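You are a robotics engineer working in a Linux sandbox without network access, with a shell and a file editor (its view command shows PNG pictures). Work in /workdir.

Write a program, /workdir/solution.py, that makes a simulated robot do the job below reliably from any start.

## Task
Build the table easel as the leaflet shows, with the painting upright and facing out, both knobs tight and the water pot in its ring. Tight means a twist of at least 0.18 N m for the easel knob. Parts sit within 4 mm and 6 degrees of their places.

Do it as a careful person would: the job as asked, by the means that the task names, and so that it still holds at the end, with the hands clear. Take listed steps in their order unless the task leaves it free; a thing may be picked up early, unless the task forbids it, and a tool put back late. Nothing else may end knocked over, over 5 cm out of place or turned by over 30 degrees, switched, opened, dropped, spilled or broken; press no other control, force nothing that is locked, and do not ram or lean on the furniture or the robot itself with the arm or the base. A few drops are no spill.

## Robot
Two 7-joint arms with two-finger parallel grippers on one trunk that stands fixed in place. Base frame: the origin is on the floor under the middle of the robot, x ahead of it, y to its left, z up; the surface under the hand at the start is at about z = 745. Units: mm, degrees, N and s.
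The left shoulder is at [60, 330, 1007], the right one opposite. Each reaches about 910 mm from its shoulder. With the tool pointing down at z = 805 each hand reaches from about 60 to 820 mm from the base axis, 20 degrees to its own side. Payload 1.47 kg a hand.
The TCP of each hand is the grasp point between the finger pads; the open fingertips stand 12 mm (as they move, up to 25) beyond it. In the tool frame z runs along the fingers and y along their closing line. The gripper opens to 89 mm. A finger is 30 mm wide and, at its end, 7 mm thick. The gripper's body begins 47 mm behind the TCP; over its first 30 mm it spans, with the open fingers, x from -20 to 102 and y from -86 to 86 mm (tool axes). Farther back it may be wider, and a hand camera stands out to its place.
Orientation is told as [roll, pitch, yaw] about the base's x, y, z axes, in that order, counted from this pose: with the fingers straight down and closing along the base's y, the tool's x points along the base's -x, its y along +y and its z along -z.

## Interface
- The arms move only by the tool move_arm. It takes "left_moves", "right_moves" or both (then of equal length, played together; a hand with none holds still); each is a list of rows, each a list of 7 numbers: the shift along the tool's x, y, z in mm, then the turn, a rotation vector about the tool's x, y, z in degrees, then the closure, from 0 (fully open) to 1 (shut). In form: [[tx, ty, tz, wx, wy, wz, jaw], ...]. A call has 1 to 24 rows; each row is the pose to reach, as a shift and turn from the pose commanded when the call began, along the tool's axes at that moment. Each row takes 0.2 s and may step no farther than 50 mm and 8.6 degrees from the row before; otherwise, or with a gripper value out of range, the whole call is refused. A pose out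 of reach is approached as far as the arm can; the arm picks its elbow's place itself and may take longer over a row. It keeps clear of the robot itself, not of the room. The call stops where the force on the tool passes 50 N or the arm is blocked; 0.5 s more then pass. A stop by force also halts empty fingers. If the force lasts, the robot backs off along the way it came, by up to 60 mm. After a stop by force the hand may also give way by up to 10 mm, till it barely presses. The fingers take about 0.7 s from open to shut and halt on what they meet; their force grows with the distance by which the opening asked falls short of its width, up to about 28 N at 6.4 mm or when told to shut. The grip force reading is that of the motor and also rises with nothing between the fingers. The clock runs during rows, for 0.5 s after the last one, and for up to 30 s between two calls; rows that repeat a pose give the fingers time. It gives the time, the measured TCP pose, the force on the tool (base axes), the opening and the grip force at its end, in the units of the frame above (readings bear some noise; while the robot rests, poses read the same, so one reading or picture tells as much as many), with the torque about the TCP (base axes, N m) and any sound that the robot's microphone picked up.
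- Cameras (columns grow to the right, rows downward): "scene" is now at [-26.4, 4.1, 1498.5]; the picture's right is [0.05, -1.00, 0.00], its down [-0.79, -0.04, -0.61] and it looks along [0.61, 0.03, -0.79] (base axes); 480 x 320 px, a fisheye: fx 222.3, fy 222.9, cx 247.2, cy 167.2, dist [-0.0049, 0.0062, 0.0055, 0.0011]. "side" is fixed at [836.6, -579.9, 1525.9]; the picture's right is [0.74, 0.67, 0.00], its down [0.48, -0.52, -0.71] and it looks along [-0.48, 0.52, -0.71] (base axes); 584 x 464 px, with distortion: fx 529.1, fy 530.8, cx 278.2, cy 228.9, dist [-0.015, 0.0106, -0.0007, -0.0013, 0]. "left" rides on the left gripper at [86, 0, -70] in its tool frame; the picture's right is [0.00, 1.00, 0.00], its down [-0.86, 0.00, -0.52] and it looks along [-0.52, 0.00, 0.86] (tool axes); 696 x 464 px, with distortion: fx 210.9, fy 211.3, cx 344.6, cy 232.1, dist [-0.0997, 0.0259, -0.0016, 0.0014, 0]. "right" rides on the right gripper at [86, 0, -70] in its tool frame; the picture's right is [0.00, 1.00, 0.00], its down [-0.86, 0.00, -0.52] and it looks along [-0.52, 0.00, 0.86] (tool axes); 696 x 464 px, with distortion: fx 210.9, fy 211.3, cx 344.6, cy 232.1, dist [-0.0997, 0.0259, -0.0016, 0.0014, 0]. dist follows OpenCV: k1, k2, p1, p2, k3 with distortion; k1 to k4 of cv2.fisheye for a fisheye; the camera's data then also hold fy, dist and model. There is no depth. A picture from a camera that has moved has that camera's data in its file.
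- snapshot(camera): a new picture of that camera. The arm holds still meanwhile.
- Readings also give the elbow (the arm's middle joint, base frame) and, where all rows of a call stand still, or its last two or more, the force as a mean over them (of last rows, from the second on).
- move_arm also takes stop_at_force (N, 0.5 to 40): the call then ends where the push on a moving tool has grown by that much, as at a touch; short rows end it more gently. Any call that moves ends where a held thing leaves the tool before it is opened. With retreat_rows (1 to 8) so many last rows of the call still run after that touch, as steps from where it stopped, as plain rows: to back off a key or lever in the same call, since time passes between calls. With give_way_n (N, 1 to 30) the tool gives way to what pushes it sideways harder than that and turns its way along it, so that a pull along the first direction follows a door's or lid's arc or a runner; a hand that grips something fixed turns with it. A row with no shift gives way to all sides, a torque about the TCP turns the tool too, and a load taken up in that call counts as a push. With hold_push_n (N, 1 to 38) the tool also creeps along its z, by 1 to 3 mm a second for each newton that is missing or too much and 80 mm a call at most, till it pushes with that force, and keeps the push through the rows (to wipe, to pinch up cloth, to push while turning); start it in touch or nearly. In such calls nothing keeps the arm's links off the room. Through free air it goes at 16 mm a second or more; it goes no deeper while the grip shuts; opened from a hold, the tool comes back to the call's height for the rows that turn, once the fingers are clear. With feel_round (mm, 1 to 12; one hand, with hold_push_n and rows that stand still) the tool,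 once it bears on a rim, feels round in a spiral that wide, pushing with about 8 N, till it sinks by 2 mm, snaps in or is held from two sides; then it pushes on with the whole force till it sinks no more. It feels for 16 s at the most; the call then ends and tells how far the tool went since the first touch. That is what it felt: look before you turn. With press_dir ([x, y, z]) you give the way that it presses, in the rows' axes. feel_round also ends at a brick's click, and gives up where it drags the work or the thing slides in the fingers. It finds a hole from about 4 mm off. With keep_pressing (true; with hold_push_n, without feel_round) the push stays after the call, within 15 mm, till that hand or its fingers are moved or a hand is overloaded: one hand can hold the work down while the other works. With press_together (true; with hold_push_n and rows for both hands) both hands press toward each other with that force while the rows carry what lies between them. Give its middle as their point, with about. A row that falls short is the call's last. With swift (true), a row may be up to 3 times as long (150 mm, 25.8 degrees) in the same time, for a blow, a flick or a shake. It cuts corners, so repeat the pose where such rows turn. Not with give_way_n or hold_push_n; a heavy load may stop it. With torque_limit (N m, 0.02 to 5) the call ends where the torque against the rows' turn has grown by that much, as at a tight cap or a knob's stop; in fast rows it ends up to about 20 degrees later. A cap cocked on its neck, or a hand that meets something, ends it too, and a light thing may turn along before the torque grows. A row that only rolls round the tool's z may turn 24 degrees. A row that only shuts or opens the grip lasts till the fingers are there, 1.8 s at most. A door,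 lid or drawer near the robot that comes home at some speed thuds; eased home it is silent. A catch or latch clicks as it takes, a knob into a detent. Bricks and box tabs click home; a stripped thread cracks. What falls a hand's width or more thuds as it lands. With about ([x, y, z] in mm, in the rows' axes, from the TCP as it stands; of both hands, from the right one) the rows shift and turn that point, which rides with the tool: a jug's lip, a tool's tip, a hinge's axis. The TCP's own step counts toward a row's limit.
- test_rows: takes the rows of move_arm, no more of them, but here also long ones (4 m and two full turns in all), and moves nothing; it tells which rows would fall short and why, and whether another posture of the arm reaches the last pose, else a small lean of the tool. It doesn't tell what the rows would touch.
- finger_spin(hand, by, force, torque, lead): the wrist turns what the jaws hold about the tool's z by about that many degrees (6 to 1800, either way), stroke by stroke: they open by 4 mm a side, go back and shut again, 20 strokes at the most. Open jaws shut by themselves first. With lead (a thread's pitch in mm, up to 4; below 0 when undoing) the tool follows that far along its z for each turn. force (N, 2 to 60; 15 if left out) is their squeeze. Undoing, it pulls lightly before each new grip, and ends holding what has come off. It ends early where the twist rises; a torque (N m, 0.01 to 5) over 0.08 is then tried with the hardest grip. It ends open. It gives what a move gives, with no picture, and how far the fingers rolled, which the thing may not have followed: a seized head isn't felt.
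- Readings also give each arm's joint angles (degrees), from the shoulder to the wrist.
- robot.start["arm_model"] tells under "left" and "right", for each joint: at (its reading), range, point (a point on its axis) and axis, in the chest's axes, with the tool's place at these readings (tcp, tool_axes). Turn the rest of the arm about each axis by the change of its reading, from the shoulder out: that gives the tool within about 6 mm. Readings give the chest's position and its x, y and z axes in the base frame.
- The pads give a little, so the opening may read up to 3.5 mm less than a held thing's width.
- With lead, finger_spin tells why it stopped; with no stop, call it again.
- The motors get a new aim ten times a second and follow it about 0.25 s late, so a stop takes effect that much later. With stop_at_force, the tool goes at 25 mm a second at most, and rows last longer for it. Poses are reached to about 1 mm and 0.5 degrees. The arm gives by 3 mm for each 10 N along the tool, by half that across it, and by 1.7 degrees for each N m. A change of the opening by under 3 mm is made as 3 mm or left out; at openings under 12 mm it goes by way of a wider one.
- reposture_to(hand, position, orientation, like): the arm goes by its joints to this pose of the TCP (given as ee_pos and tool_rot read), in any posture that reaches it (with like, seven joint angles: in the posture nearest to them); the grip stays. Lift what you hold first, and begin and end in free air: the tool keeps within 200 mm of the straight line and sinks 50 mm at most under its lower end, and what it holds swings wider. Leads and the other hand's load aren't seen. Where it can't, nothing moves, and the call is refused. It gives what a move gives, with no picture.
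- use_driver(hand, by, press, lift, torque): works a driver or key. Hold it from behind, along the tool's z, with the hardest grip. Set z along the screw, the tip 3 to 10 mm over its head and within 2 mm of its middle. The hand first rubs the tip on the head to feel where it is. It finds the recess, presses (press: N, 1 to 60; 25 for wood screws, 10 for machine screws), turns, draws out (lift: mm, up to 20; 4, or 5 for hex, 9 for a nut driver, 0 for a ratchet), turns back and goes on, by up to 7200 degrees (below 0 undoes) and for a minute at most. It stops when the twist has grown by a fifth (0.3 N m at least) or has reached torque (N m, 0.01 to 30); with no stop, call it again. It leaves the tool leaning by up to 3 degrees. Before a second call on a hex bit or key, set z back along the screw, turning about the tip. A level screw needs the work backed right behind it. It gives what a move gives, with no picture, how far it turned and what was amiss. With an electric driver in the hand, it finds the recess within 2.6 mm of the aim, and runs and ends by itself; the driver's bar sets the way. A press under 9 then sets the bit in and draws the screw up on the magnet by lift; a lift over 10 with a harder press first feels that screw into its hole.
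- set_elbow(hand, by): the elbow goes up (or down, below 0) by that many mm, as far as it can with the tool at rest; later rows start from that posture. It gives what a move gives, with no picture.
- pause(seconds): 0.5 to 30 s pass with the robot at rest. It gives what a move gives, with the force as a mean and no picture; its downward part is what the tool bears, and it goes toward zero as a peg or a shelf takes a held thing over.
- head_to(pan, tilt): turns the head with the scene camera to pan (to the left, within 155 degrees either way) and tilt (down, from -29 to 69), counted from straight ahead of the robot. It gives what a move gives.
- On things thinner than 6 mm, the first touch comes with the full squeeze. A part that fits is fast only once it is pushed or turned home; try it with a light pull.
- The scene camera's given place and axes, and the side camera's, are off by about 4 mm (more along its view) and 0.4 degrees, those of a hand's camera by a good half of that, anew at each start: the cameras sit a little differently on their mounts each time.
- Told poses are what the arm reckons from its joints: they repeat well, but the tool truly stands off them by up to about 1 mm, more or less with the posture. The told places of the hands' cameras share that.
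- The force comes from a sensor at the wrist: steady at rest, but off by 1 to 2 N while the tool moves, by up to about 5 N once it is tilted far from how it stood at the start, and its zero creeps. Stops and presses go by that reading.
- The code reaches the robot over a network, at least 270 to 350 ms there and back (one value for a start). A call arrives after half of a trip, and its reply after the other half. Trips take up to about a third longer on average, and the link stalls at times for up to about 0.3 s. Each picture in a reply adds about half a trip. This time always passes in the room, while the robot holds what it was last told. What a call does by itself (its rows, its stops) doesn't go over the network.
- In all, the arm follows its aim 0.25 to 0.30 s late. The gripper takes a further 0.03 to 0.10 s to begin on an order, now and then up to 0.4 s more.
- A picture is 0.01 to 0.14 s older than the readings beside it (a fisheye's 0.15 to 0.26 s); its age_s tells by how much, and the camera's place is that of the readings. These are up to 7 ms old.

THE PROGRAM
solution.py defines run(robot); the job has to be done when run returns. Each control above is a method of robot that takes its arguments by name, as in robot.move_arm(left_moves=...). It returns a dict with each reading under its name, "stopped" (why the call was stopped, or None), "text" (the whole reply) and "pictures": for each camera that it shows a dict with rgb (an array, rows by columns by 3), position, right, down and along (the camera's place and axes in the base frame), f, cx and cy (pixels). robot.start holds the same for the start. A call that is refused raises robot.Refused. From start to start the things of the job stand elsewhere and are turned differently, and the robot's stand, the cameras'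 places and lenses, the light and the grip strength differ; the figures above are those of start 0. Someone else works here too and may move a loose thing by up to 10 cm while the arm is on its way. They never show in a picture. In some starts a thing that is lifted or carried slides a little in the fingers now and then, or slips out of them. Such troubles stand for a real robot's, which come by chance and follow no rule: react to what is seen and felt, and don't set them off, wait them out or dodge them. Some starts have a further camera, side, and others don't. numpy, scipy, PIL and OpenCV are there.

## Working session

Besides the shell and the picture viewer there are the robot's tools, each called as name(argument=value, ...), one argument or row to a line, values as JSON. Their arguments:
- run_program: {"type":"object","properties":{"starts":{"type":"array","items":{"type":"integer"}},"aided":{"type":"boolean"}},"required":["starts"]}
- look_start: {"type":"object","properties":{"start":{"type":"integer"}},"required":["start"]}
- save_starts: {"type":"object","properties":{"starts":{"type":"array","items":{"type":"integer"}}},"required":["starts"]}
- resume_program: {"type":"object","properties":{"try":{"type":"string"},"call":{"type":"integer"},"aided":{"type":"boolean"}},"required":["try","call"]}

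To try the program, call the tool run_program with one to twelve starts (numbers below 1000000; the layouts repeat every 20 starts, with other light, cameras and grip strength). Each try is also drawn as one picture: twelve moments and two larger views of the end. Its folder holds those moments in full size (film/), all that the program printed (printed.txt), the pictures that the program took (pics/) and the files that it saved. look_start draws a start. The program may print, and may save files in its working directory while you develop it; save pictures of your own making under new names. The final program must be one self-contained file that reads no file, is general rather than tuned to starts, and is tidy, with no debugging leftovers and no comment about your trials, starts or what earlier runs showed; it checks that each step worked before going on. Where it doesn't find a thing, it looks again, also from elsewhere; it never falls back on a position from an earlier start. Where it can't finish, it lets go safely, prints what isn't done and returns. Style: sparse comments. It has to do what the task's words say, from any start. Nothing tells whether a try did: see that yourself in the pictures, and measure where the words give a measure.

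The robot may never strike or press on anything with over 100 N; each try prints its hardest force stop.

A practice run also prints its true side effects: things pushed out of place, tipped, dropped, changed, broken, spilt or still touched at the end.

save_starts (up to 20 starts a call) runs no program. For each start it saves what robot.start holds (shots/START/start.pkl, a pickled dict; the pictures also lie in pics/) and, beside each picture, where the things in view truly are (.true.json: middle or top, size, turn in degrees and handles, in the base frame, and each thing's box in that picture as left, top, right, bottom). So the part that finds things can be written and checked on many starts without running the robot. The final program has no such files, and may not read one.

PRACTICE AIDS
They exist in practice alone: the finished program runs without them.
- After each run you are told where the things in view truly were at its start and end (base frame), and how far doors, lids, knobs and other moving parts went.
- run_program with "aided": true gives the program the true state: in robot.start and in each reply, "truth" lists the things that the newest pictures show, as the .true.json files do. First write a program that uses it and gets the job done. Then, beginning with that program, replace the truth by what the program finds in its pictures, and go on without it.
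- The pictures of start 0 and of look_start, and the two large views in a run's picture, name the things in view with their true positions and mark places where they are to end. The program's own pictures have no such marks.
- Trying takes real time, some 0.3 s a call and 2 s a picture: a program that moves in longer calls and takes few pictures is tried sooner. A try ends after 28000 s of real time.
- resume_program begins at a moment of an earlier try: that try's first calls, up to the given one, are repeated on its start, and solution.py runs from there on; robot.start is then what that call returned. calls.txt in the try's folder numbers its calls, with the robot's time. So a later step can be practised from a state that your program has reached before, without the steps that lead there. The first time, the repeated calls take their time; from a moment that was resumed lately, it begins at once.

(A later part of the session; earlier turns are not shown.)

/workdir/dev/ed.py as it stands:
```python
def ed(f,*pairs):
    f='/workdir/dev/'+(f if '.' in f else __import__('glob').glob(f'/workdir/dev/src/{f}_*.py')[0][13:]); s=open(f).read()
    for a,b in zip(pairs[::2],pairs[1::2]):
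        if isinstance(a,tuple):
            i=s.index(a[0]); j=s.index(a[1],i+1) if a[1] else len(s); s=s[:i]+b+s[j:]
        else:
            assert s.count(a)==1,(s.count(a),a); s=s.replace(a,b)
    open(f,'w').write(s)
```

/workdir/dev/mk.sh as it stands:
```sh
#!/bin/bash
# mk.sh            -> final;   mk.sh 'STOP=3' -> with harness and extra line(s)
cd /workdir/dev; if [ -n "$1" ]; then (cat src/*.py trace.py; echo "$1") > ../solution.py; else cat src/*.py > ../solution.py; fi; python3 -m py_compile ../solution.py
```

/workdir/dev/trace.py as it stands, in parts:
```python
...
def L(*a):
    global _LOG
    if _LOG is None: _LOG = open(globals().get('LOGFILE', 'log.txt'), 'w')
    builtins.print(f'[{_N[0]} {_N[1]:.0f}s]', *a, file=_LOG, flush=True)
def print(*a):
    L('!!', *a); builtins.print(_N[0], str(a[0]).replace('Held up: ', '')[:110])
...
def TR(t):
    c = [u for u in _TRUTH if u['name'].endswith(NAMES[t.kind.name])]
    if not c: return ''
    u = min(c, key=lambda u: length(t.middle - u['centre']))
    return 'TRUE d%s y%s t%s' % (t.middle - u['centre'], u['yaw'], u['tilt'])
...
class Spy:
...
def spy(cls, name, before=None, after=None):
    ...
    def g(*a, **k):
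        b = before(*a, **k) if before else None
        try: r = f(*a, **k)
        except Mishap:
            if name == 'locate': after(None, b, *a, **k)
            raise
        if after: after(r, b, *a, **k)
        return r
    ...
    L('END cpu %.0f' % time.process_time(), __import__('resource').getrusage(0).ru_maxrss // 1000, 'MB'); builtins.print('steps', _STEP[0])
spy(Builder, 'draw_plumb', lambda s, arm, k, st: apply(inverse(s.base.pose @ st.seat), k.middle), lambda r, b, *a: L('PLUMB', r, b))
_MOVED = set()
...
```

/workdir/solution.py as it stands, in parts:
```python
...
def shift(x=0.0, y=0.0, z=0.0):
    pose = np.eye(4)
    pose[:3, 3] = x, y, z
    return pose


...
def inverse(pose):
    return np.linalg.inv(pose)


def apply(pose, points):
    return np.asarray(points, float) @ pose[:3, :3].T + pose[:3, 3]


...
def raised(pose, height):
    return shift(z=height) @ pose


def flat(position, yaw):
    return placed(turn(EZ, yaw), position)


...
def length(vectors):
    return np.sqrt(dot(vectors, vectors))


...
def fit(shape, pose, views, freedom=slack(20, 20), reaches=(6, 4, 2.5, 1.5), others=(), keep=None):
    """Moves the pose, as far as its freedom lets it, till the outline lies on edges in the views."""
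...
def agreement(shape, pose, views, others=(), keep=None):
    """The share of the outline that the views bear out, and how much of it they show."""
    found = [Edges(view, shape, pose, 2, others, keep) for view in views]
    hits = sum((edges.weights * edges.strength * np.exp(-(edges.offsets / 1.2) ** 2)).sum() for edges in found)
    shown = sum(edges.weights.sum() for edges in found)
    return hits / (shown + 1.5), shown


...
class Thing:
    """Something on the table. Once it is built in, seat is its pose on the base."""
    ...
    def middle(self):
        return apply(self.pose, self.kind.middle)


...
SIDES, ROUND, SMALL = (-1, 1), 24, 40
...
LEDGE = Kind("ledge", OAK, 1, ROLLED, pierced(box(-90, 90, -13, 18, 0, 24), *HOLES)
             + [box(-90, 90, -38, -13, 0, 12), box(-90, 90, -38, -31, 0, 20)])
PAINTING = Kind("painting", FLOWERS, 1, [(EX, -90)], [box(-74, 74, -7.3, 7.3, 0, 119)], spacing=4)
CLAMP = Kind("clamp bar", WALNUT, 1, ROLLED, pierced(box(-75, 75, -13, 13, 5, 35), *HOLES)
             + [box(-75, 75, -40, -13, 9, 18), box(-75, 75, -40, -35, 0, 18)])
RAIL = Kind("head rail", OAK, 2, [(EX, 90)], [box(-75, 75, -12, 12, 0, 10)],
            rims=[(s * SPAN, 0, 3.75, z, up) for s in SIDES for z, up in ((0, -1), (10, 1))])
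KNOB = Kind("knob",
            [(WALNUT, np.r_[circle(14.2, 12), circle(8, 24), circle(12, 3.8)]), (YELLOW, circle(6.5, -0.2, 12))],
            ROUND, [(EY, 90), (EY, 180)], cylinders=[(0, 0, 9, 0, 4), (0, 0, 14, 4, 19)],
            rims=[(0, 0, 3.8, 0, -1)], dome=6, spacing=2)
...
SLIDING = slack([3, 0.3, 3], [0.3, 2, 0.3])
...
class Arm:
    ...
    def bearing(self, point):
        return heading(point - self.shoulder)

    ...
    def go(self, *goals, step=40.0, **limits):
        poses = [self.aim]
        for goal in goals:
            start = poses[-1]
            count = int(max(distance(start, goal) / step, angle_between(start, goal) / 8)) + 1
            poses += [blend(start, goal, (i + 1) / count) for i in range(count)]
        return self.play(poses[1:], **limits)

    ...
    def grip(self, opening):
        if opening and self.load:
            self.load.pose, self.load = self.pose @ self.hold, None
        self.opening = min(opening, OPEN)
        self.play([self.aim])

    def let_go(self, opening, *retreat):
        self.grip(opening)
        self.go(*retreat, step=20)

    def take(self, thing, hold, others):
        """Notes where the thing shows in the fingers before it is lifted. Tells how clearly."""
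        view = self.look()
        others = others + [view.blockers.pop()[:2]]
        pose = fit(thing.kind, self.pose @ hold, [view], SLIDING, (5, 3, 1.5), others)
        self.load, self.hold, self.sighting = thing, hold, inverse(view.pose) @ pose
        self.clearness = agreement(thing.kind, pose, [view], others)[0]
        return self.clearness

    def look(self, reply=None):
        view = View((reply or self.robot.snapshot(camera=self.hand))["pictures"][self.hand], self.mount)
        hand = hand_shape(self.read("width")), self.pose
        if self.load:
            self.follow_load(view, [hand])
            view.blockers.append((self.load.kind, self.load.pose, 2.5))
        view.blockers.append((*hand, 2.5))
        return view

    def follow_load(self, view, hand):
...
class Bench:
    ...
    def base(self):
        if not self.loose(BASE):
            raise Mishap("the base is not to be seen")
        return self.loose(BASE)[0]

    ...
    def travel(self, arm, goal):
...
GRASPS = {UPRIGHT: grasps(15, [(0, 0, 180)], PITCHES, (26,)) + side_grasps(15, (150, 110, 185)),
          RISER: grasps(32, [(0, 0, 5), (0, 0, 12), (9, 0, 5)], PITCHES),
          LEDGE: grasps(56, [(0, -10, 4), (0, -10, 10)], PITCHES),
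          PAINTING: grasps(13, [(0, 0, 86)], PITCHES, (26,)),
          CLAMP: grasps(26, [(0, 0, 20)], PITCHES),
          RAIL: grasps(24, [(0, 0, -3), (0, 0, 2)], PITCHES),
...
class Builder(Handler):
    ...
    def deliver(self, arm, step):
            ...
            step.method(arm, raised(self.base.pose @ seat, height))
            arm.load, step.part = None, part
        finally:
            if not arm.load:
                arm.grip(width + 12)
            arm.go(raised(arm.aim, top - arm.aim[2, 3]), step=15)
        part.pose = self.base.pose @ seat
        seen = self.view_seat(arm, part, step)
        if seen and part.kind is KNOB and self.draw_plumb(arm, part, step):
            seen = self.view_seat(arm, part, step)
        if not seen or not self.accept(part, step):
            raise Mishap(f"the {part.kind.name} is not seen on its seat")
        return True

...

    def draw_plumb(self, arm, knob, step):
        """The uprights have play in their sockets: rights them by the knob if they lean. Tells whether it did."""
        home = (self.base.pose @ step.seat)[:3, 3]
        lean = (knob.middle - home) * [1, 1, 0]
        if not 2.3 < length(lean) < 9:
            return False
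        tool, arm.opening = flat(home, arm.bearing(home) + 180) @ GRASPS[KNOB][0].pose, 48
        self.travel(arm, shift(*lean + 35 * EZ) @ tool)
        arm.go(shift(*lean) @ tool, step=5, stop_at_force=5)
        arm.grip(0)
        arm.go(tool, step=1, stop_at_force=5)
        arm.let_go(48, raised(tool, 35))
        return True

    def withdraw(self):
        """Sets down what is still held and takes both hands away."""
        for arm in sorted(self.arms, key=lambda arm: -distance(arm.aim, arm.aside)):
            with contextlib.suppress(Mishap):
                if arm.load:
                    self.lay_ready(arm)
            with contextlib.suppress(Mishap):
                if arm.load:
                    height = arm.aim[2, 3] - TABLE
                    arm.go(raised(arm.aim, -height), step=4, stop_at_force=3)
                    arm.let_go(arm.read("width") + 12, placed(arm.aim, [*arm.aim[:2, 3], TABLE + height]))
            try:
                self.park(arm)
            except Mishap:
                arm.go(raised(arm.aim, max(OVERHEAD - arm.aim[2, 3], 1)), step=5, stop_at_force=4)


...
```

```bash
cd /workdir/dev; python3 - <<'E'
from ed import ed
ed('f',('    def take(','    def look('),'''    def take(self, thing, hold, others):
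        """Notes where the thing shows in the fingers before it is lifted. Tells how clearly it shows as meant."""
        def share(pose):
            return agreement(kind, pose, [view], others)[0]

        kind, view = thing.kind, self.look()
        others = others + [view.blockers.pop()[:2]]
        pose = fit(kind, self.pose @ hold, [view], SLIDING, (5, 3, 1.5), others)
        self.load, self.hold, self.sighting = thing, hold, inverse(view.pose) @ pose
        self.clearness = share(pose)
        # A long part that has been shifted along its length still matches with its long edges.
        if kind in (LEDGE, PAINTING, CLAMP, RAIL):
            aside = max((self.pose @ hold @ shift(side * x) for side in SIDES for x in range(8, 80, 2)), key=share)
            if share(fit(kind, aside, [view], SLIDING, (5, 3, 1.5), others)) > 1.22 * self.clearness:
                return 0
        return self.clearness

''')
ed('i','''        if seen and part.kind is KNOB and self.draw_plumb(arm, part, step):
''','''        if seen and part.kind in (KNOB, PAINTING) and self.draw_home(arm, part, step):
''',('    def draw_plumb(','    def withdraw('),'''    def draw_home(self, arm, part, step):
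        """A knob may lean with its upright, and the painting may stand aside: draws it over. Tells whether it did."""
        kind, home = part.kind, self.base.pose @ step.seat
        stray = (part.middle - apply(home, kind.middle)) * [1, 1, 0]
        if kind is PAINTING:
            stray, least, lift, tool = home[:3, 0] * (home[:3, 0] @ stray), 1.3, 3, home @ inverse(arm.hold)
        else:
            least, lift, tool = 2.3, 0, flat(home[:3, 3], arm.bearing(part.middle) + 180) @ GRASPS[KNOB][0].pose
        if not least < length(stray) < 9:
            return False
        start, clear, opening = shift(*stray) @ tool, 30 + 0.45 * kind.radius, GRASPS[kind][0].width + 20
        arm.opening = opening
        self.travel(arm, raised(start, clear))
        arm.go(start, step=5, stop_at_force=5)
        arm.grip(0)
        arm.go(raised(start, lift), raised(tool, lift), tool, step=1, stop_at_force=5)
        arm.let_go(opening, raised(tool, clear))
        return True

''')
ed('trace.py',"spy(Builder, 'draw_plumb',","spy(Builder, 'draw_home',","apply(inverse(s.base.pose @ st.seat), k.middle), lambda r, b, *a: L('PLUMB', r, b))","apply(inverse(s.base.pose @ st.seat), k.middle) - k.kind.middle, lambda r, b, *a: L('PLUMB', r, b, TR(a[2])))")
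open('trace.py','a').write('''_BIASED = set()
def _groove(s, arm, home, _f=Builder.stand_in_groove):
    if 'BIAS' in globals() and 'groove' not in _BIASED:
        _BIASED.add('groove'); g = np.random.default_rng(int(abs(arm.robot.start['left_ee_pos'][0]) * 10))
        x = g.choice([-1, 1]) * g.uniform(1.8, 6); home = home @ shift(x); print('BIAS painting %.1f' % x)
    return _f(s, arm, home)
Builder.stand_in_groove = _groove
def levelled(t, *a, _f=levelled):
    r = _f(t, *a); import sys
    if 'BIAS' in globals() and sys._getframe(1).f_code.co_name == 'fetch' and t.kind in (LEDGE, PAINTING, CLAMP, RAIL) and t.kind not in _BIASED:
        _BIASED.add(t.kind); g = np.random.default_rng(int(abs(t.middle[0]) * 100))
        if g.random() < BIAS:
            x = g.choice([-1, 1]) * g.uniform(10, 35); print('BIAS %s %.0f' % (t.kind.name, x)); return Thing(t.kind, r.pose @ shift(x), r.merit)
    return r
spy(Arm, 'take', None, lambda r, b, arm, t, *a: L('TAKE', t.kind.name, '%.2f %.2f' % (r, arm.clearness), TR(t)))
''')
E
./mk.sh; cd ..; diff dev/final_v6.py solution.py; python3 -c "
import solution as S; print(S.KNOB.radius,S.PAINTING.radius,len(S.PAINTING.alike))"; cp dev/final_v6.py solution.py; sed -n 1184,1257p solution.py
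```

```text
1040,1041c1040,1044
<         """Notes where the thing shows in the fingers before it is lifted. Tells how clearly."""
<         view = self.look()
---
>         """Notes where the thing shows in the fingers before it is lifted. Tells how clearly it shows as meant."""
>         def share(pose):
>             return agreement(kind, pose, [view], others)[0]
> 
>         kind, view = thing.kind, self.look()
1043c1046
<         pose = fit(thing.kind, self.pose @ hold, [view], SLIDING, (5, 3, 1.5), others)
---
>         pose = fit(kind, self.pose @ hold, [view], SLIDING, (5, 3, 1.5), others)
1045c1048,1053
<         self.clearness = agreement(thing.kind, pose, [view], others)[0]
---
>         self.clearness = share(pose)
>         # A long part that has been shifted along its length still matches with its long edges.
>         if kind in (LEDGE, PAINTING, CLAMP, RAIL):
>             aside = max((self.pose @ hold @ shift(side * x) for side in SIDES for x in range(8, 80, 2)), key=share)
>             if share(fit(kind, aside, [view], SLIDING, (5, 3, 1.5), others)) > 1.22 * self.clearness:
>                 return 0
1740c1748
<         if seen and part.kind is KNOB and self.draw_plumb(arm, part, step):
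---
>         if seen and part.kind in (KNOB, PAINTING) and self.draw_home(arm, part, step):
1887,1891c1895,1903
<     def draw_plumb(self, arm, knob, step):
<         """The uprights have play in their sockets: rights them by the knob if they lean. Tells whether it did."""
<         home = (self.base.pose @ step.seat)[:3, 3]
<         lean = (knob.middle - home) * [1, 1, 0]
<         if not 2.3 < length(lean) < 9:
---
>     def draw_home(self, arm, part, step):
>         """A knob may lean with its upright, and the painting may stand aside: draws it over. Tells whether it did."""
>         kind, home = part.kind, self.base.pose @ step.seat
>         stray = (part.middle - apply(home, kind.middle)) * [1, 1, 0]
>         if kind is PAINTING:
>             stray, least, lift, tool = home[:3, 0] * (home[:3, 0] @ stray), 1.3, 3, home @ inverse(arm.hold)
>         else:
>             least, lift, tool = 2.3, 0, flat(home[:3, 3], arm.bearing(part.middle) + 180) @ GRASPS[KNOB][0].pose
>         if not least < length(stray) < 9:
1893,1895c1905,1908
<         tool, arm.opening = flat(home, arm.bearing(home) + 180) @ GRASPS[KNOB][0].pose, 48
<         self.travel(arm, shift(*lean + 35 * EZ) @ tool)
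<         arm.go(shift(*lean) @ tool, step=5, stop_at_force=5)
---
>         start, clear, opening = shift(*stray) @ tool, 30 + 0.45 * kind.radius, GRASPS[kind][0].width + 20
>         arm.opening = opening
>         self.travel(arm, raised(start, clear))
>         arm.go(start, step=5, stop_at_force=5)
1897,1898c1910,1911
<         arm.go(tool, step=1, stop_at_force=5)
<         arm.let_go(48, raised(tool, 35))
---
>         arm.go(raised(start, lift), raised(tool, lift), tool, step=1, stop_at_force=5)
>         arm.let_go(opening, raised(tool, clear))
23.41473894793619 95.23413253660686 1
    def route(self, arm, goal):
        balls, best, best_margin = self.cover(arm), None, -99
        ends = np.array([arm.aim, goal])
        at_ends = np.maximum(self.gaps(arm, ends, balls)[0].min(1), 0)
        for poses in self.routes(arm, goal):
            if arm.posture(poses)[2][:, :2].max() < 1:
                checked = np.r_[poses, [blend(arm.aim, poses[0], 0.5), blend([arm.aim, *poses][-2], goal, 0.5)]]
                gaps = self.gaps(arm, checked, balls)[0].min(1)
                wanted = (at_ends - 2 + 0.15 * length(checked[:, None, :3, 3] - ends[:, :3, 3])).min(1)
                margin = (gaps - np.minimum(wanted, 18)).min()
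                if margin >= 0:
                    return poses
                if margin > best_margin and (gaps > np.minimum(wanted, 4)).all():
                    best, best_margin = poses, margin
        if best is None:
            self.sidestep(arm)
            raise Mishap(f"there is no free way for the {arm.hand} hand")
        return best

    def sidestep(self, arm):
        """Feels its way to an easier pose nearby."""
        steps = self.chance.normal([0, 0, 30], [40, 40, 15], (12, 3))
        ways = np.array([[shift(*share * step) @ arm.aim for share in (0.4, 0.7, 1)] for step in steps])
        arm.go(ways[self.awkwardness(arm, ways, self.cover(arm)).sum(1).argmin(), -1], step=5, stop_at_force=4)

    def drive(self, arm, goal):
        """Takes the hand to the goal. For a while after a bump it goes slowly and by feel."""
        for last in (False, False, True):
            self.wary_drives -= 1
            stopped = arm.play(self.route(arm, goal), **{"stop_at_force": 6} if self.wary_drives > 0 else {})
            if not stopped:
                break
            if length(arm.read("wrist_force")) > 9 or "force" in str(arm.reply["stopped"]):
                self.wary_drives = 6
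                arm.go(raised(arm.aim, 40), step=5, stop_at_force=8)
                self.sidestep(arm)
                view = arm.look()
                if self.built_in():
                    self.check_base([view])
                raise Mishap(f"the {arm.hand} hand met something on its way")
            self.sidestep(arm)
            if last:
                raise Mishap(f"the {arm.hand} hand is held up on its way")
        astray = distance(arm.aim, arm.pose) > 1.5 or angle_between(arm.aim, arm.pose) > 0.8
        arm.aim = blend(arm.aim, arm.pose, 1 if astray else 0.25)

    def park(self, arm):
        if distance(arm.aim, arm.aside) > 10:
            self.drive(arm, arm.aside)
            arm.unwind()

    def travel(self, arm, goal):
        self.park(self.arms[arm is self.arms[0]])
        for _ in range(2):
            if arm.wound_up:
                self.park(arm)
            self.drive(arm, goal)
            if not arm.wound_up:
                break

    def look_from(self, arm, poses, count):
        """Views from the first of the poses that can be taken, if need be from higher up. Shut fingers open there."""
        choices = np.array([[raised(pose, height) for height in (0, 30, 70, 120, 170)] for pose in poses])
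        balls = self.cover(arm) if arm.load else np.r_[self.cover(arm), hand_balls(OPEN)] + [0, 0, 0, 10]
        costs = self.awkwardness(arm, choices, balls) + (1.2 if arm.load else 0.4) * np.arange(5)
        views = []
        for i in np.argsort(np.maximum(costs.min(1), 2), kind="stable")[:count]:
            if costs[i].min() < 100:
                self.travel(arm, choices[i, costs[i].argmin()])
                if not arm.opening and not arm.load:
                    arm.grip(OPEN)
                views.append(arm.look())
        return views or [arm.look()]
```

```bash
cd /workdir/dev; ./mk.sh 'BIAS=0.45; STOP=8'
```

```text
(no output)
```

run_program(
  starts=[360,362,364,365,328,331,335,338],
  aided=true,
)

```text
start 360: the program ran to its end; ended at 801 s after 388 calls; force stops 0; side effects: none; picture: runs/044_start360/film.png
truly, at the start (base frame, mm): easel base middle [444.0, -14.0, 759.0], turned 176.0 degrees; easel upright middle [525.0, 290.0, 872.0], turned -90.0 degrees; riser block middle [524.0, 339.0, 764.0], turned -116.0 degrees; easel upright middle [525.0, 220.0, 872.0], turned -90.0 degrees; riser block middle [500.0, 145.0, 764.0], turned -39.0 degrees; canvas ledge middle [408.0, 277.0, 765.0], turned -180.0 degrees; flower painting middle [520.0, -260.0, 813.0], turned -90.0 degrees; clamp bar middle [403.0, -378.0, 767.0], turned 86.0 degrees; head rail middle [290.0, 221.0, 766.0], turned -90.0 degrees; blue water pot middle [367.0, -207.0, 771.0], turned 101.0 degrees; easel knob middle [489.0, -377.0, 765.0], turned -10.0 degrees; easel knob middle [272.0, -422.0, 757.0], turned -166.0 degrees; easel fittings board middle [410.0, -260.0, 758.0], turned -90.0 degrees; easel leaflet middle [706.0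, -83.0, 878.0], turned -82.0 degrees; easel parts board middle [410.0, 221.0, 761.0], turned -90.0 degrees
truly, at the end (base frame, mm): easel base middle [444.0, -14.0, 759.0], turned 176.0 degrees; easel upright middle [498.0, -32.0, 870.0], turned -94.0 degrees; riser block middle [498.0, -32.0, 784.0], turned -4.0 degrees; easel upright middle [388.0, -24.0, 870.0], turned 176.0 degrees; riser block middle [389.0, -23.0, 784.0], turned 86.0 degrees; canvas ledge middle [444.0, -18.0, 807.0], turned 175.0 degrees; flower painting middle [445.0, -6.0, 867.0], turned 175.0 degrees; clamp bar middle [445.0, -14.0, 937.0], turned 176.0 degrees; head rail middle [444.0, -28.0, 972.0], turned -4.0 degrees; blue water pot middle [367.0, -207.0, 771.0], turned 101.0 degrees; easel knob middle [489.0, -377.0, 765.0], turned -10.0 degrees; easel knob middle [272.0, -422.0, 757.0], turned -166.0 degrees; yellow t-shirt middle [555.0, -586.0, 773.0], its own corners (two of the hem, then the upper outer ends) [[492.0, -568.0, 747.0], [521.0, -655.0, 747.0], [551.0, -682.0, 746.0], [511.0, -504.0, 746.0]], the middle of its top edge [655.0, -607.0, 747.0], 20% lying open; easel fittings board middle [410.0, -260.0, 758.0], turned -90.0 degrees
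95 the upright has slid in the fingers.
97 the upright slipped out of the fingers.
165 the fingers missed the riser.
199 BIAS ledge 18
233 the ledge does not go in.
261 the ledge does not go in.
312 BIAS painting 3.6
steps 9

start 362: the program ran to its end; ended at 810 s after 412 calls; force stops 0; side effects: none; picture: runs/044_start362/film.png
truly, at the start (base frame, mm): easel base middle [456.0, -10.0, 759.0], turned 82.0 degrees; easel upright middle [575.0, 290.0, 872.0], turned -90.0 degrees; riser block middle [482.0, 300.0, 764.0], turned 89.0 degrees; easel upright middle [575.0, 220.0, 872.0], turned -90.0 degrees; riser block middle [485.0, 209.0, 764.0], turned 16.0 degrees; canvas ledge middle [422.0, 220.0, 765.0], turned -90.0 degrees; flower painting middle [570.0, -260.0, 813.0], turned -90.0 degrees; clamp bar middle [425.0, -333.0, 767.0], turned -90.0 degrees; head rail middle [340.0, 220.0, 766.0], turned -90.0 degrees; blue water pot middle [322.0, -204.0, 771.0], turned 132.0 degrees; easel knob middle [489.0, -417.0, 757.0], turned 159.0 degrees; easel knob middle [329.0, -427.0, 757.0], turned 77.0 degrees; easel parts board middle [460.0, 220.0, 761.0], turned -90.0 degrees; easel fittings board middle [460.0, -260.0, 758.0], turned -90.0 degrees
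truly, at the end (base frame, mm): easel base middle [456.0, -10.0, 759.0], turned 82.0 degrees; easel upright middle [450.0, 46.0, 870.0], turned -98.0 degrees; riser block middle [450.0, 47.0, 784.0], turned -8.0 degrees; easel upright middle [435.0, -62.0, 870.0], turned -98.0 degrees; riser block middle [435.0, -62.0, 784.0], turned -7.0 degrees; canvas ledge middle [453.0, -9.0, 807.0], turned 82.0 degrees; flower painting middle [464.0, -14.0, 867.0], turned 82.0 degrees; clamp bar middle [456.0, -10.0, 937.0], turned 82.0 degrees; head rail middle [443.0, -9.0, 972.0], turned 82.0 degrees; blue water pot middle [323.0, -204.0, 771.0], turned 132.0 degrees; easel knob middle [489.0, -417.0, 757.0], turned 159.0 degrees; easel knob middle [329.0, -427.0, 757.0], turned 77.0 degrees
113 the fingers missed the riser.
177 BIAS ledge 31
212 the ledge does not go in.
240 the ledge does not go in.
279 BIAS painting 14
285 the fingers missed the painting.
303 BIAS painting -5.7
329 BIAS clamp bar 30
335 the fingers missed the clamp bar.
371 BIAS head rail 35
377 the fingers missed the head rail.
steps 9

start 364: the program ran to its end; ended at 671 s after 321 calls; force stops 0; side effects: none; picture: runs/044_start364/film.png
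truly, at the start (base frame, mm): easel base middle [446.0, 12.0, 759.0], turned -105.0 degrees; easel upright middle [618.0, 368.0, 872.0], turned -88.0 degrees; riser block middle [534.0, 327.0, 764.0], turned 97.0 degrees; easel upright middle [620.0, 298.0, 872.0], turned -88.0 degrees; riser block middle [614.0, 249.0, 764.0], turned 82.0 degrees; canvas ledge middle [467.0, 293.0, 765.0], turned -88.0 degrees; flower painting middle [648.0, -252.0, 813.0], turned -89.0 degrees; clamp bar middle [559.0, -253.0, 773.0], turned -89.0 degrees; head rail middle [386.0, 290.0, 766.0], turned -88.0 degrees; blue water pot middle [496.0, -191.0, 771.0], turned 93.0 degrees; easel knob middle [407.0, -272.0, 765.0], turned 137.0 degrees; easel knob middle [345.0, -312.0, 757.0], turned -103.0 degrees; easel parts board middle [505.0, 294.0, 761.0], turned -88.0 degrees; easel fittings board middle [538.0, -253.0, 758.0], turned -89.0 degrees
truly, at the end (base frame, mm): easel base middle [446.0, 12.0, 759.0], turned -106.0 degrees; easel upright middle [475.0, 61.0, 870.0], turned -16.0 degrees; riser block middle [474.0, 61.0, 784.0], turned 163.0 degrees; easel upright middle [445.0, -45.0, 870.0], turned 74.0 degrees; riser block middle [445.0, -45.0, 784.0], turned 74.0 degrees; canvas ledge middle [450.0, 11.0, 807.0], turned -105.0 degrees; flower painting middle [440.0, 17.0, 867.0], turned -105.0 degrees; clamp bar middle [447.0, 12.0, 937.0], turned -106.0 degrees; head rail middle [460.0, 7.0, 972.0], turned 74.0 degrees; blue water pot middle [496.0, -191.0, 771.0], turned 93.0 degrees; easel knob middle [408.0, -272.0, 765.0], turned 137.0 degrees; easel knob middle [345.0, -312.0, 757.0], turned -103.0 degrees
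193 BIAS painting -17
199 the fingers missed the painting.
216 BIAS painting -3.1
243 BIAS clamp bar 33
249 the fingers missed the clamp bar.
285 BIAS head rail -30
291 the fingers missed the head rail.
steps 9

start 365: the program ran to its end; ended at 668 s after 313 calls; force stops 0; side effects: none; picture: runs/044_start365/film.png
truly, at the start (base frame, mm): easel base middle [526.0, -74.0, 759.0], turned -96.0 degrees; easel upright middle [625.0, 240.0, 872.0], turned -90.0 degrees; riser block middle [599.0, 303.0, 761.0], turned -80.0 degrees; easel upright middle [625.0, 170.0, 872.0], turned -90.0 degrees; riser block middle [555.0, 150.0, 764.0], turned -90.0 degrees; canvas ledge middle [472.0, 170.0, 765.0], turned -90.0 degrees; flower painting middle [629.0, -305.0, 813.0], turned -90.0 degrees; clamp bar middle [540.0, -305.0, 773.0], turned -90.0 degrees; head rail middle [390.0, 170.0, 766.0], turned -90.0 degrees; blue water pot middle [475.0, -261.0, 771.0], turned 101.0 degrees; easel knob middle [336.0, -373.0, 757.0], turned 178.0 degrees; easel knob middle [560.0, -456.0, 757.0], turned -173.0 degrees; easel parts board middle [510.0, 170.0, 761.0], turned -90.0 degrees; easel fittings board middle [519.0, -306.0, 758.0], turned -90.0 degrees; easel leaflet middle [842.0, -118.0, 878.0], turned -84.0 degrees
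truly, at the end (base frame, mm): easel base middle [526.0, -74.0, 759.0], turned -96.0 degrees; easel upright middle [546.0, -21.0, 870.0], turned 84.0 degrees; riser block middle [545.0, -21.0, 784.0], turned 174.0 degrees; easel upright middle [535.0, -130.0, 870.0], turned -6.0 degrees; riser block middle [534.0, -130.0, 784.0], turned -96.0 degrees; canvas ledge middle [531.0, -75.0, 807.0], turned -96.0 degrees; flower painting middle [519.0, -67.0, 867.0], turned -96.0 degrees; clamp bar middle [527.0, -74.0, 937.0], turned -96.0 degrees; head rail middle [540.0, -76.0, 972.0], turned 84.0 degrees; blue water pot middle [475.0, -261.0, 771.0], turned 101.0 degrees; easel knob middle [336.0, -373.0, 757.0], turned 178.0 degrees; easel knob middle [560.0, -456.0, 757.0], turned -173.0 degrees
1 there is no free way for the left hand.
142 the riser slipped out of the fingers.
177 BIAS ledge -21
183 the fingers missed the ledge.
228 BIAS painting -5.4
245 BIAS clamp bar -21
251 the fingers missed the clamp bar.
steps 9

start 328: the program ran to its end; ended at 637 s after 304 calls; force stops 0; side effects: none; picture: runs/044_start328/film.png
truly, at the start (base frame, mm): easel base middle [399.0, -72.0, 759.0], turned 103.0 degrees; easel upright middle [575.0, 240.0, 872.0], turned -90.0 degrees; riser block middle [565.0, 300.0, 761.0], turned 76.0 degrees; easel upright middle [575.0, 170.0, 872.0], turned -90.0 degrees; riser block middle [388.0, 115.0, 764.0], turned 99.0 degrees; canvas ledge middle [419.0, 240.0, 765.0], turned -82.0 degrees; flower painting middle [570.0, -310.0, 813.0], turned -90.0 degrees; clamp bar middle [481.0, -310.0, 773.0], turned -90.0 degrees; head rail middle [340.0, 170.0, 766.0], turned -90.0 degrees;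 blue water pot middle [374.0, -256.0, 771.0], turned -170.0 degrees; easel knob middle [291.0, -338.0, 757.0], turned 11.0 degrees; easel knob middle [513.0, -459.0, 757.0], turned 61.0 degrees; easel parts board middle [460.0, 170.0, 761.0], turned -90.0 degrees; easel fittings board middle [460.0, -310.0, 758.0], turned -90.0 degrees; easel leaflet middle [778.0, 35.0, 878.0], turned -91.0 degrees
truly, at the end (base frame, mm): easel base middle [399.0, -72.0, 759.0], turned 104.0 degrees; easel upright middle [373.0, -21.0, 870.0], turned -76.0 degrees; riser block middle [373.0, -21.0, 784.0], turned -76.0 degrees; easel upright middle [399.0, -128.0, 870.0], turned -76.0 degrees; riser block middle [399.0, -128.0, 784.0], turned 13.0 degrees; canvas ledge middle [395.0, -72.0, 807.0], turned 104.0 degrees; flower painting middle [407.0, -70.0, 867.0], turned 104.0 degrees; clamp bar middle [399.0, -72.0, 937.0], turned 104.0 degrees; head rail middle [386.0, -76.0, 972.0], turned 104.0 degrees; blue water pot middle [374.0, -256.0, 771.0], turned -170.0 degrees; easel knob middle [291.0, -338.0, 757.0], turned 11.0 degrees; easel knob middle [513.0, -459.0, 757.0], turned 61.0 degrees; easel fittings board middle [460.0, -310.0, 758.0], turned -90.0 degrees
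189 BIAS painting 23
195 the fingers missed the painting.
213 BIAS painting -3.2
269 BIAS head rail -13
275 the fingers missed the head rail.
steps 9

start 331: the program ran to its end; ended at 685 s after 332 calls; force stops 0; side effects: none; picture: runs/044_start331/film.png
truly, at the start (base frame, mm): easel base middle [452.0, 68.0, 759.0], turned -86.0 degrees; easel upright middle [571.0, 403.0, 872.0], turned -89.0 degrees; riser block middle [463.0, 385.0, 764.0], turned 124.0 degrees; easel upright middle [573.0, 333.0, 872.0], turned -89.0 degrees; riser block middle [503.0, 311.0, 764.0], turned -89.0 degrees; canvas ledge middle [465.0, 470.0, 763.0], turned 13.0 degrees; flower painting middle [570.0, -160.0, 813.0], turned -90.0 degrees; clamp bar middle [465.0, -213.0, 772.0], turned 5.0 degrees; head rail middle [338.0, 327.0, 766.0], turned -89.0 degrees; blue water pot middle [408.0, -105.0, 771.0], turned -95.0 degrees; easel knob middle [435.0, -316.0, 757.0], turned -41.0 degrees; easel knob middle [609.0, -235.0, 765.0], turned 127.0 degrees; easel parts board middle [458.0, 330.0, 761.0], turned -89.0 degrees; easel fittings board middle [460.0, -160.0, 758.0], turned -90.0 degrees; easel leaflet middle [761.0, 169.0, 878.0], turned -79.0 degrees
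truly, at the end (base frame, mm): easel base middle [452.0, 68.0, 759.0], turned -86.0 degrees; easel upright middle [462.0, 124.0, 870.0], turned 94.0 degrees; riser block middle [462.0, 124.0, 784.0], turned 94.0 degrees; easel upright middle [469.0, 14.0, 870.0], turned -87.0 degrees; riser block middle [469.0, 14.0, 784.0], turned -86.0 degrees; canvas ledge middle [456.0, 68.0, 807.0], turned -86.0 degrees; flower painting middle [444.0, 68.0, 867.0], turned -86.0 degrees; clamp bar middle [452.0, 67.0, 937.0], turned -87.0 degrees; head rail middle [466.0, 68.0, 972.0], turned -87.0 degrees; blue water pot middle [408.0, -105.0, 771.0], turned -95.0 degrees; easel knob middle [435.0, -316.0, 757.0], turned -41.0 degrees; easel knob middle [609.0, -235.0, 765.0], turned 127.0 degrees; easel parts board middle [458.0, 330.0, 761.0], turned -89.0 degrees
190 BIAS painting 30
200 BIAS painting 3.2
211 the painting is not seen on its seat.
218 the painting has moved.
253 BIAS clamp bar 12
259 the fingers missed the clamp bar.
298 BIAS head rail 20
303 the fingers missed the head rail.
steps 9

start 335: the program ran to its end; ended at 615 s after 285 calls; force stops 0; side effects: none; picture: runs/044_start335/film.png
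truly, at the start (base frame, mm): easel base middle [492.0, -13.0, 759.0], turned 73.0 degrees; easel upright middle [578.0, 308.0, 872.0], turned -96.0 degrees; riser block middle [487.0, 342.0, 764.0], turned -176.0 degrees; easel upright middle [571.0, 239.0, 872.0], turned -96.0 degrees; riser block middle [532.0, 165.0, 764.0], turned 28.0 degrees; canvas ledge middle [418.0, 254.0, 765.0], turned -96.0 degrees; flower painting middle [570.0, -260.0, 813.0], turned -90.0 degrees; clamp bar middle [481.0, -260.0, 773.0], turned -90.0 degrees; head rail middle [337.0, 263.0, 766.0], turned -96.0 degrees; blue water pot middle [333.0, -197.0, 771.0], turned -36.0 degrees; easel knob middle [375.0, -423.0, 757.0], turned -113.0 degrees; easel knob middle [460.0, -404.0, 757.0], turned 60.0 degrees; easel fittings board middle [460.0, -260.0, 758.0], turned -90.0 degrees; easel parts board middle [456.0, 251.0, 761.0], turned -96.0 degrees; easel leaflet middle [777.0, -14.0, 878.0], turned -91.0 degrees
truly, at the end (base frame, mm): easel base middle [491.0, -13.0, 759.0], turned 73.0 degrees; easel upright middle [494.0, 45.0, 870.0], turned 163.0 degrees; riser block middle [494.0, 44.0, 784.0], turned 73.0 degrees; easel upright middle [462.0, -61.0, 870.0], turned 73.0 degrees; riser block middle [462.0, -62.0, 784.0], turned -107.0 degrees; canvas ledge middle [488.0, -11.0, 807.0], turned 73.0 degrees; flower painting middle [498.0, -15.0, 867.0], turned 73.0 degrees; clamp bar middle [491.0, -11.0, 937.0], turned 73.0 degrees; head rail middle [478.0, -9.0, 972.0], turned -107.0 degrees; blue water pot middle [333.0, -197.0, 771.0], turned -36.0 degrees; easel knob middle [375.0, -423.0, 757.0], turned -113.0 degrees; easel knob middle [460.0, -404.0, 757.0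], turned 60.0 degrees
206 BIAS painting -4.2
steps 9

start 338: the program ran to its end; ended at 673 s after 322 calls; force stops 0; side effects: none; picture: runs/044_start338/film.png
truly, at the start (base frame, mm): easel base middle [423.0, 39.0, 759.0], turned -87.0 degrees; easel upright middle [495.0, 362.0, 872.0], turned -83.0 degrees; riser block middle [417.0, 395.0, 764.0], turned -6.0 degrees; easel upright middle [503.0, 292.0, 872.0], turned -83.0 degrees; riser block middle [519.0, 222.0, 764.0], turned 176.0 degrees; canvas ledge middle [351.0, 274.0, 765.0], turned -83.0 degrees; flower painting middle [522.0, -255.0, 813.0], turned -99.0 degrees; clamp bar middle [434.0, -241.0, 773.0], turned -99.0 degrees; head rail middle [270.0, 265.0, 766.0], turned -83.0 degrees; blue water pot middle [377.0, -168.0, 771.0], turned -75.0 degrees; easel knob middle [263.0, -244.0, 765.0], turned 68.0 degrees; easel knob middle [256.0, -302.0, 765.0], turned 41.0 degrees; easel parts board middle [389.0, 279.0, 761.0], turned -83.0 degrees; easel fittings board middle [413.0, -238.0, 758.0], turned -99.0 degrees; easel leaflet middle [733.0, 13.0, 878.0], turned -90.0 degrees
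truly, at the end (base frame, mm): easel base middle [422.0, 39.0, 759.0], turned -87.0 degrees; easel upright middle [434.0, 95.0, 870.0], turned 93.0 degrees; riser block middle [433.0, 95.0, 784.0], turned -85.0 degrees; easel upright middle [440.0, -15.0, 870.0], turned -87.0 degrees; riser block middle [440.0, -15.0, 784.0], turned 94.0 degrees; canvas ledge middle [426.0, 39.0, 807.0], turned -87.0 degrees; flower painting middle [414.0, 38.0, 867.0], turned -87.0 degrees; clamp bar middle [423.0, 40.0, 937.0], turned -87.0 degrees; head rail middle [437.0, 39.0, 972.0], turned -87.0 degrees; blue water pot middle [377.0, -168.0, 771.0], turned -75.0 degrees; easel knob middle [263.0, -244.0, 765.0], turned 68.0 degrees; easel knob middle [256.0, -302.0, 765.0], turned 41.0 degrees; yellow t-shirt middle [555.0, -536.0, 773.0], its own corners (two of the hem, then the upper outer ends) [[492.0, -518.0, 747.0], [521.0, -605.0, 747.0], [551.0, -632.0, 746.0], [511.0, -454.0, 746.0]], the middle of its top edge [655.0, -557.0, 747.0], 20% lying open; easel parts board middle [389.0, 279.0, 761.0], turned -83.0 degrees
114 the fingers missed the riser.
204 BIAS painting -34
210 the fingers missed the painting.
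227 BIAS painting -5.6
262 the clamp bar slipped out of the fingers.
steps 9
```

```bash
cd /workdir; cp dev/final_v6.py solution.py; for r in runs/044_*; do echo $r; awk '/STEP 5/,/STEP 6/' $r/log.txt | grep "PLUMB\|ACCEPT\|BIAS\|TAKE\|DONE\|BASE" | cut -c1-170; done; grep -h "TAKE ledge" runs/044_*/log.txt | cut -c1-120
```

```text
runs/044_start328
[189 414s] !! BIAS painting 23
[193 421s] TAKE painting 0.00 0.54 TRUE d[ -0.8 -23.   -1.5] y-90.0 t0
[206 446s] TAKE painting 0.63 0.63 TRUE d[-1.  -0.4 -1.2] y-90.0 t0
[213 460s] BASE True [-0.1  0.3  0. ][0.  0.  0.1] 0.61 209 TRUE d[1.2 0.1 1.1] y104.0 t0
[213 460s] !! BIAS painting -3.2
[224 478s] BASE True [ 0.3 -0.2 -0. ][-0.  -0.  -0.1] 0.73 286 TRUE d[1.3 0.5 1.1] y104.0 t0
[230 492s] PLUMB True [-3.  -0.6 -1.6] TRUE d[ 0.6  0.4 -0.9] y104.0 t0
[233 495s] BASE True [-0.2  0.1  0. ][ 0.  -0.   0.1] 0.73 272 TRUE d[1.3 0.3 1.1] y104.0 t0
[233 495s] ACCEPT? [ 0.  -0.5 -1.6] t0.4 merits 0.61 0.59 TRUE d[ 0.8  0.1 -1. ] y104.0 t0
[233 495s] DONE painting [407.3 -70.1 867.6] y103.5 t0.0 m0.32 TRUE d[ 0.3 -0.1  0.6] y104.0 t0
runs/044_start331
[190 409s] !! BIAS painting 30
[194 416s] TAKE painting 0.52 0.52 TRUE d[ -1.3 -29.5  -0.5] y-90.0 t0
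[200 426s] BASE True [-0.6 -0.1 -0. ][ 0. -0.  0.] 0.71 193 TRUE d[-0.6 -0.5 -0.2] y-86.0 t0
[200 426s] !! BIAS painting 3.2
[211 444s] BASE True [-0.2 -0.3 -0. ][-0. -0. -0.] 0.81 273 TRUE d[-1.  -0.3 -0.2] y-86.0 t0
[211 444s] PLUMB False [-26.5   1.   -0.1] TRUE d[ 0.1 -0.3 -0.8] y-86.0 t0
[211 444s] ACCEPT? [-26.5   1.   -0.1] t0.1 merits 0.43 0.65 TRUE d[ 0.1 -0.3 -0.8] y-86.0 t0
[216 458s] ACCEPT? [-25.5   0.7   0.8] t0.0 merits 0.46 0.62 TRUE d[-0.2 -1.3  0.1] y-86.0 t0
[228 479s] TAKE painting 0.67 0.67 TRUE d[ 0.1 -1.3 -0.7] y-86.0 t0
[234 486s] BASE True [-0.   0.5  0. ][ 0. -0. -0.] 0.79 265 TRUE d[-0.4 -0.3 -0.2] y-86.0 t0
[245 504s] BASE True [ 0.1 -0.3 -0. ][0.  0.  0.1] 0.81 373 TRUE d[-0.7 -0.4 -0.2] y-86.0 t0
[245 504s] PLUMB False [0.2 0.1 0.6] TRUE d[ 0.2 -1.1 -0. ] y-86.0 t0
[245 504s] ACCEPT? [0.2 0.1 0.6] t0.2 merits 0.61 0.61 TRUE d[ 0.2 -1.1 -0. ] y-86.0 t0
[245 504s] DONE painting [444.   67.1 866.3] y-86.2 t0.0 m0.48 TRUE d[ 0.  -0.9 -0.7] y-86.0 t0
runs/044_start335
[199 451s] TAKE painting 0.46 0.46 TRUE d[ 0.7 -0.1  0.2] y-90.0 t0
[206 463s] BASE True [ 0.6 -0.8 -0. ][ 0.   0.  -0.1] 0.78 186 TRUE d[1.  1.1 0.4] y73.0 t0
[206 463s] !! BIAS painting -4.2
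[217 481s] BASE True [ 0.3 -0.1 -0. ][-0. -0.  0.] 0.84 278 TRUE d[1.2 1.4 0.4] y73.0 t0
[223 496s] PLUMB True [-2.1 -0.1  0.1] TRUE d[ 1.6  1.2 -0. ] y73.0 t0
[226 498s] BASE True [-0.1  0.2  0. ][-0.  0. -0.] 0.83 269 TRUE d[1.  1.4 0.4] y73.0 t0
[226 498s] ACCEPT? [-0.3  0.   0.2] t0.4 merits 0.59 0.59 TRUE d[0.8 0.9 0.1] y73.0 t0
[226 498s] DONE painting [498.9 -13.8 866.9] y73.1 t0.0 m0.39 TRUE d[ 0.9  1.2 -0.1] y73.0 t0
runs/044_start338
[204 447s] !! BIAS painting -34
[208 453s] TAKE painting 0.00 0.18 TRUE d[ 4.7 33.4 -3.1] y-99.0 t0
[221 478s] TAKE painting 0.53 0.53 TRUE d[-0.  -0.  -2.9] y-99.0 t0
[227 487s] BASE True [-0.7 -0.5 -0. ][-0.   0.   0.2] 0.32 177 TRUE d[-0.9  0.6  1.6] y-87.0 t0
[227 487s] !! BIAS painting -5.6
[238 505s] BASE True [0.3 0.3 0. ][ 0. -0. -0.] 0.50 289 TRUE d[-0.6  0.3  1.6] y-87.0 t0
[244 520s] PLUMB True [-6.9 -0.4 -4.8] TRUE d[-0.6  0.7 -3.6] y-87.0 t0
[247 523s] BASE True [ 0.1 -0.1 -0. ][ 0.  0. -0.] 0.47 279 TRUE d[-0.7  0.1  1.6] y-87.0 t0
[247 523s] ACCEPT? [ 0.1 -0.6 -5.1] t0.0 merits 0.36 0.57 TRUE d[-0.6  0.6 -4. ] y-86.0 t0
[247 523s] DONE painting [414.   38.7 868.1] y-86.5 t0.0 m0.43 TRUE d[0.  0.7 1.1] y-86.0 t0
runs/044_start360
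[305 640s] TAKE painting 0.54 0.54 TRUE d[ 0.1  1.1 -0. ] y-90.0 t0
[312 654s] BASE True [-0.5  1.4  0. ][ 0. -0. -0.] 0.85 205 TRUE d[0.8 0.2 0.7] y176.0 t0
[312 654s] !! BIAS painting 3.6
[323 674s] BASE True [ 0.4  0.2 -0. ][ 0.  -0.  -0.1] 0.84 270 TRUE d[0.4 0.  0.7] y176.0 t0
[329 688s] PLUMB True [ 2.1 -1.   0.4] TRUE d[ 0.  -0.6  0.6] y175.0 t0
[332 691s] BASE True [-0.2  0.1  0. ][ 0. -0.  0.] 0.82 265 TRUE d[ 0.6 -0.1  0.7] y176.0 t0
[332 691s] ACCEPT? [-0.3 -0.7  0.3] t0.1 merits 0.63 0.63 TRUE d[ 0.5 -0.1  0.5] y175.0 t0
[332 691s] DONE painting [445.1  -6.8 867.2] y175.7 t0.0 m0.41 TRUE d[ 0.1 -0.8  0.2] y175.0 t0
runs/044_start362
[279 555s] !! BIAS painting 14
[283 562s] TAKE painting 0.00 0.24 TRUE d[ -1.6 -14.9  -0.5] y-91.0 t0
[296 587s] TAKE painting 0.42 0.42 TRUE d[-0.9  0.3 -2. ] y-91.0 t0
[303 601s] BASE True [ 0.7 -0.5 -0. ][-0.  -0.  -0.3] 0.57 195 TRUE d[1.  0.2 1.5] y82.0 t0
[303 601s] !! BIAS painting -5.7
[314 621s] BASE True [-0.4 -0.3  0. ][0. 0. 0.] 0.66 273 TRUE d[ 1.2 -0.2  1.5] y82.0 t0
[320 636s] PLUMB True [-3.3 -0.8 -1.8] TRUE d[ 0.8  2.4 -0.7] y82.0 t0
[323 638s] BASE True [ 0.1 -0.1 -0. ][ 0.  0. -0.] 0.66 264 TRUE d[ 1.3 -0.1  1.5] y82.0 t0
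[323 638s] ACCEPT? [-0.8 -0.8 -1.7] t0.7 merits 0.55 0.58 TRUE d[ 0.2  1.8 -0.7] y82.0 t0
[323 638s] DONE painting [464.5 -11.2 868. ] y81.6 t0.0 m0.54 TRUE d[-0.5  2.8  1. ] y82.0 t0
runs/044_start364
[193 424s] !! BIAS painting -17
[197 430s] TAKE painting 0.00 0.30 TRUE d[ 1.1 16.3 -1.3] y-89.0 t0
[210 456s] TAKE painting 0.58 0.58 TRUE d[ 0.4 -1.5 -0.7] y-89.0 t0
[216 466s] BASE True [-1.4  1.  -0. ][-0.   0.   0.1] 0.54 198 TRUE d[1.  0.5 1.6] y-106.0 t0
[216 466s] !! BIAS painting -3.1
[227 483s] BASE True [0.5 0.  0. ][-0.   0.   0.1] 0.70 276 TRUE d[0.9 0.  1.6] y-106.0 t0
[233 498s] PLUMB True [-1.5  0.2 -1.7] TRUE d[-0.6 -2.7 -0.6] y-105.0 t0
[236 501s] BASE True [ 0.1 -0.3 -0. ][-0.  0. -0.] 0.68 268 TRUE d[ 0.6 -0.   1.6] y-106.0 t0
[236 501s] ACCEPT? [-1.2  0.3 -2. ] t0.6 merits 0.55 0.57 TRUE d[-0.8 -2.  -0.9] y-105.0 t0
[236 501s] DONE painting [439.6  13.9 868.1] y-105.5 t0.0 m0.39 TRUE d[-1.4 -3.1  1.1] y-105.0 t0
runs/044_start365
[222 493s] TAKE painting 0.75 0.75 TRUE d[-0.1 -0.6 -1.9] y-90.0 t0
[228 502s] BASE True [0.1 1.2 0. ][-0.  -0.   0.6] 0.57 194 TRUE d[-0.2 -0.   1.2] y-96.0 t0
[228 502s] !! BIAS painting -5.4
[239 521s] BASE True [ 0.1 -0.1 -0. ][ 0.  -0.  -0.1] 0.65 272 TRUE d[-0.3 -0.1  1.2] y-96.0 t0
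[239 521s] PLUMB False [-0.8  0.5 -2. ] TRUE d[ 0.  -5.7 -1.3] y-96.0 t0
[239 521s] ACCEPT? [-0.8  0.5 -2. ] t0.6 merits 0.52 0.62 TRUE d[ 0.  -5.7 -1.3] y-96.0 t0
[239 521s] DONE painting [518.5 -73.4 867.7] y-95.6 t0.0 m0.43 TRUE d[-0.5 -6.4  0.7] y-96.0 t0
[165 362s] TAKE ledge 0.71 0.71 TRUE d[-0.  -0.4  0.5] y-83.0 t0
[165 357s] TAKE ledge 0.80 0.80 TRUE d[-0.2 -0.7 -0.6] y13.0 t7
[170 390s] TAKE ledge 0.66 0.66 TRUE d[-0.3  1.  -0.1] y-96.0 t0
[180 400s] TAKE ledge 0.62 0.62 TRUE d[0.6 0.6 1.1] y-83.0 t0
[203 475s] TAKE ledge 0.51 0.51 TRUE d[-18.5  -0.2   0.8] y-179.0 t0
[277 587s] TAKE ledge 0.67 0.67 TRUE d[-0.9  1.3  0.6] y-180.0 t0
[181 387s] TAKE ledge 0.53 0.53 TRUE d[ -0.5 -31.7   0.7] y-90.0 t0
[256 509s] TAKE ledge 0.72 0.72 TRUE d[ 0.5 -0.2  0.9] y150.0 t0
[169 374s] TAKE ledge 0.69 0.69 TRUE d[ 0.4 -0.8  1.1] y-88.0 t0
[181 407s] TAKE ledge 0.00 0.51 TRUE d[-0.6 20.8  1.1] y-90.0 t0
[194 436s] TAKE ledge 0.68 0.68 TRUE d[-0.5 -0.2  0.2] y-90.0 t0
```

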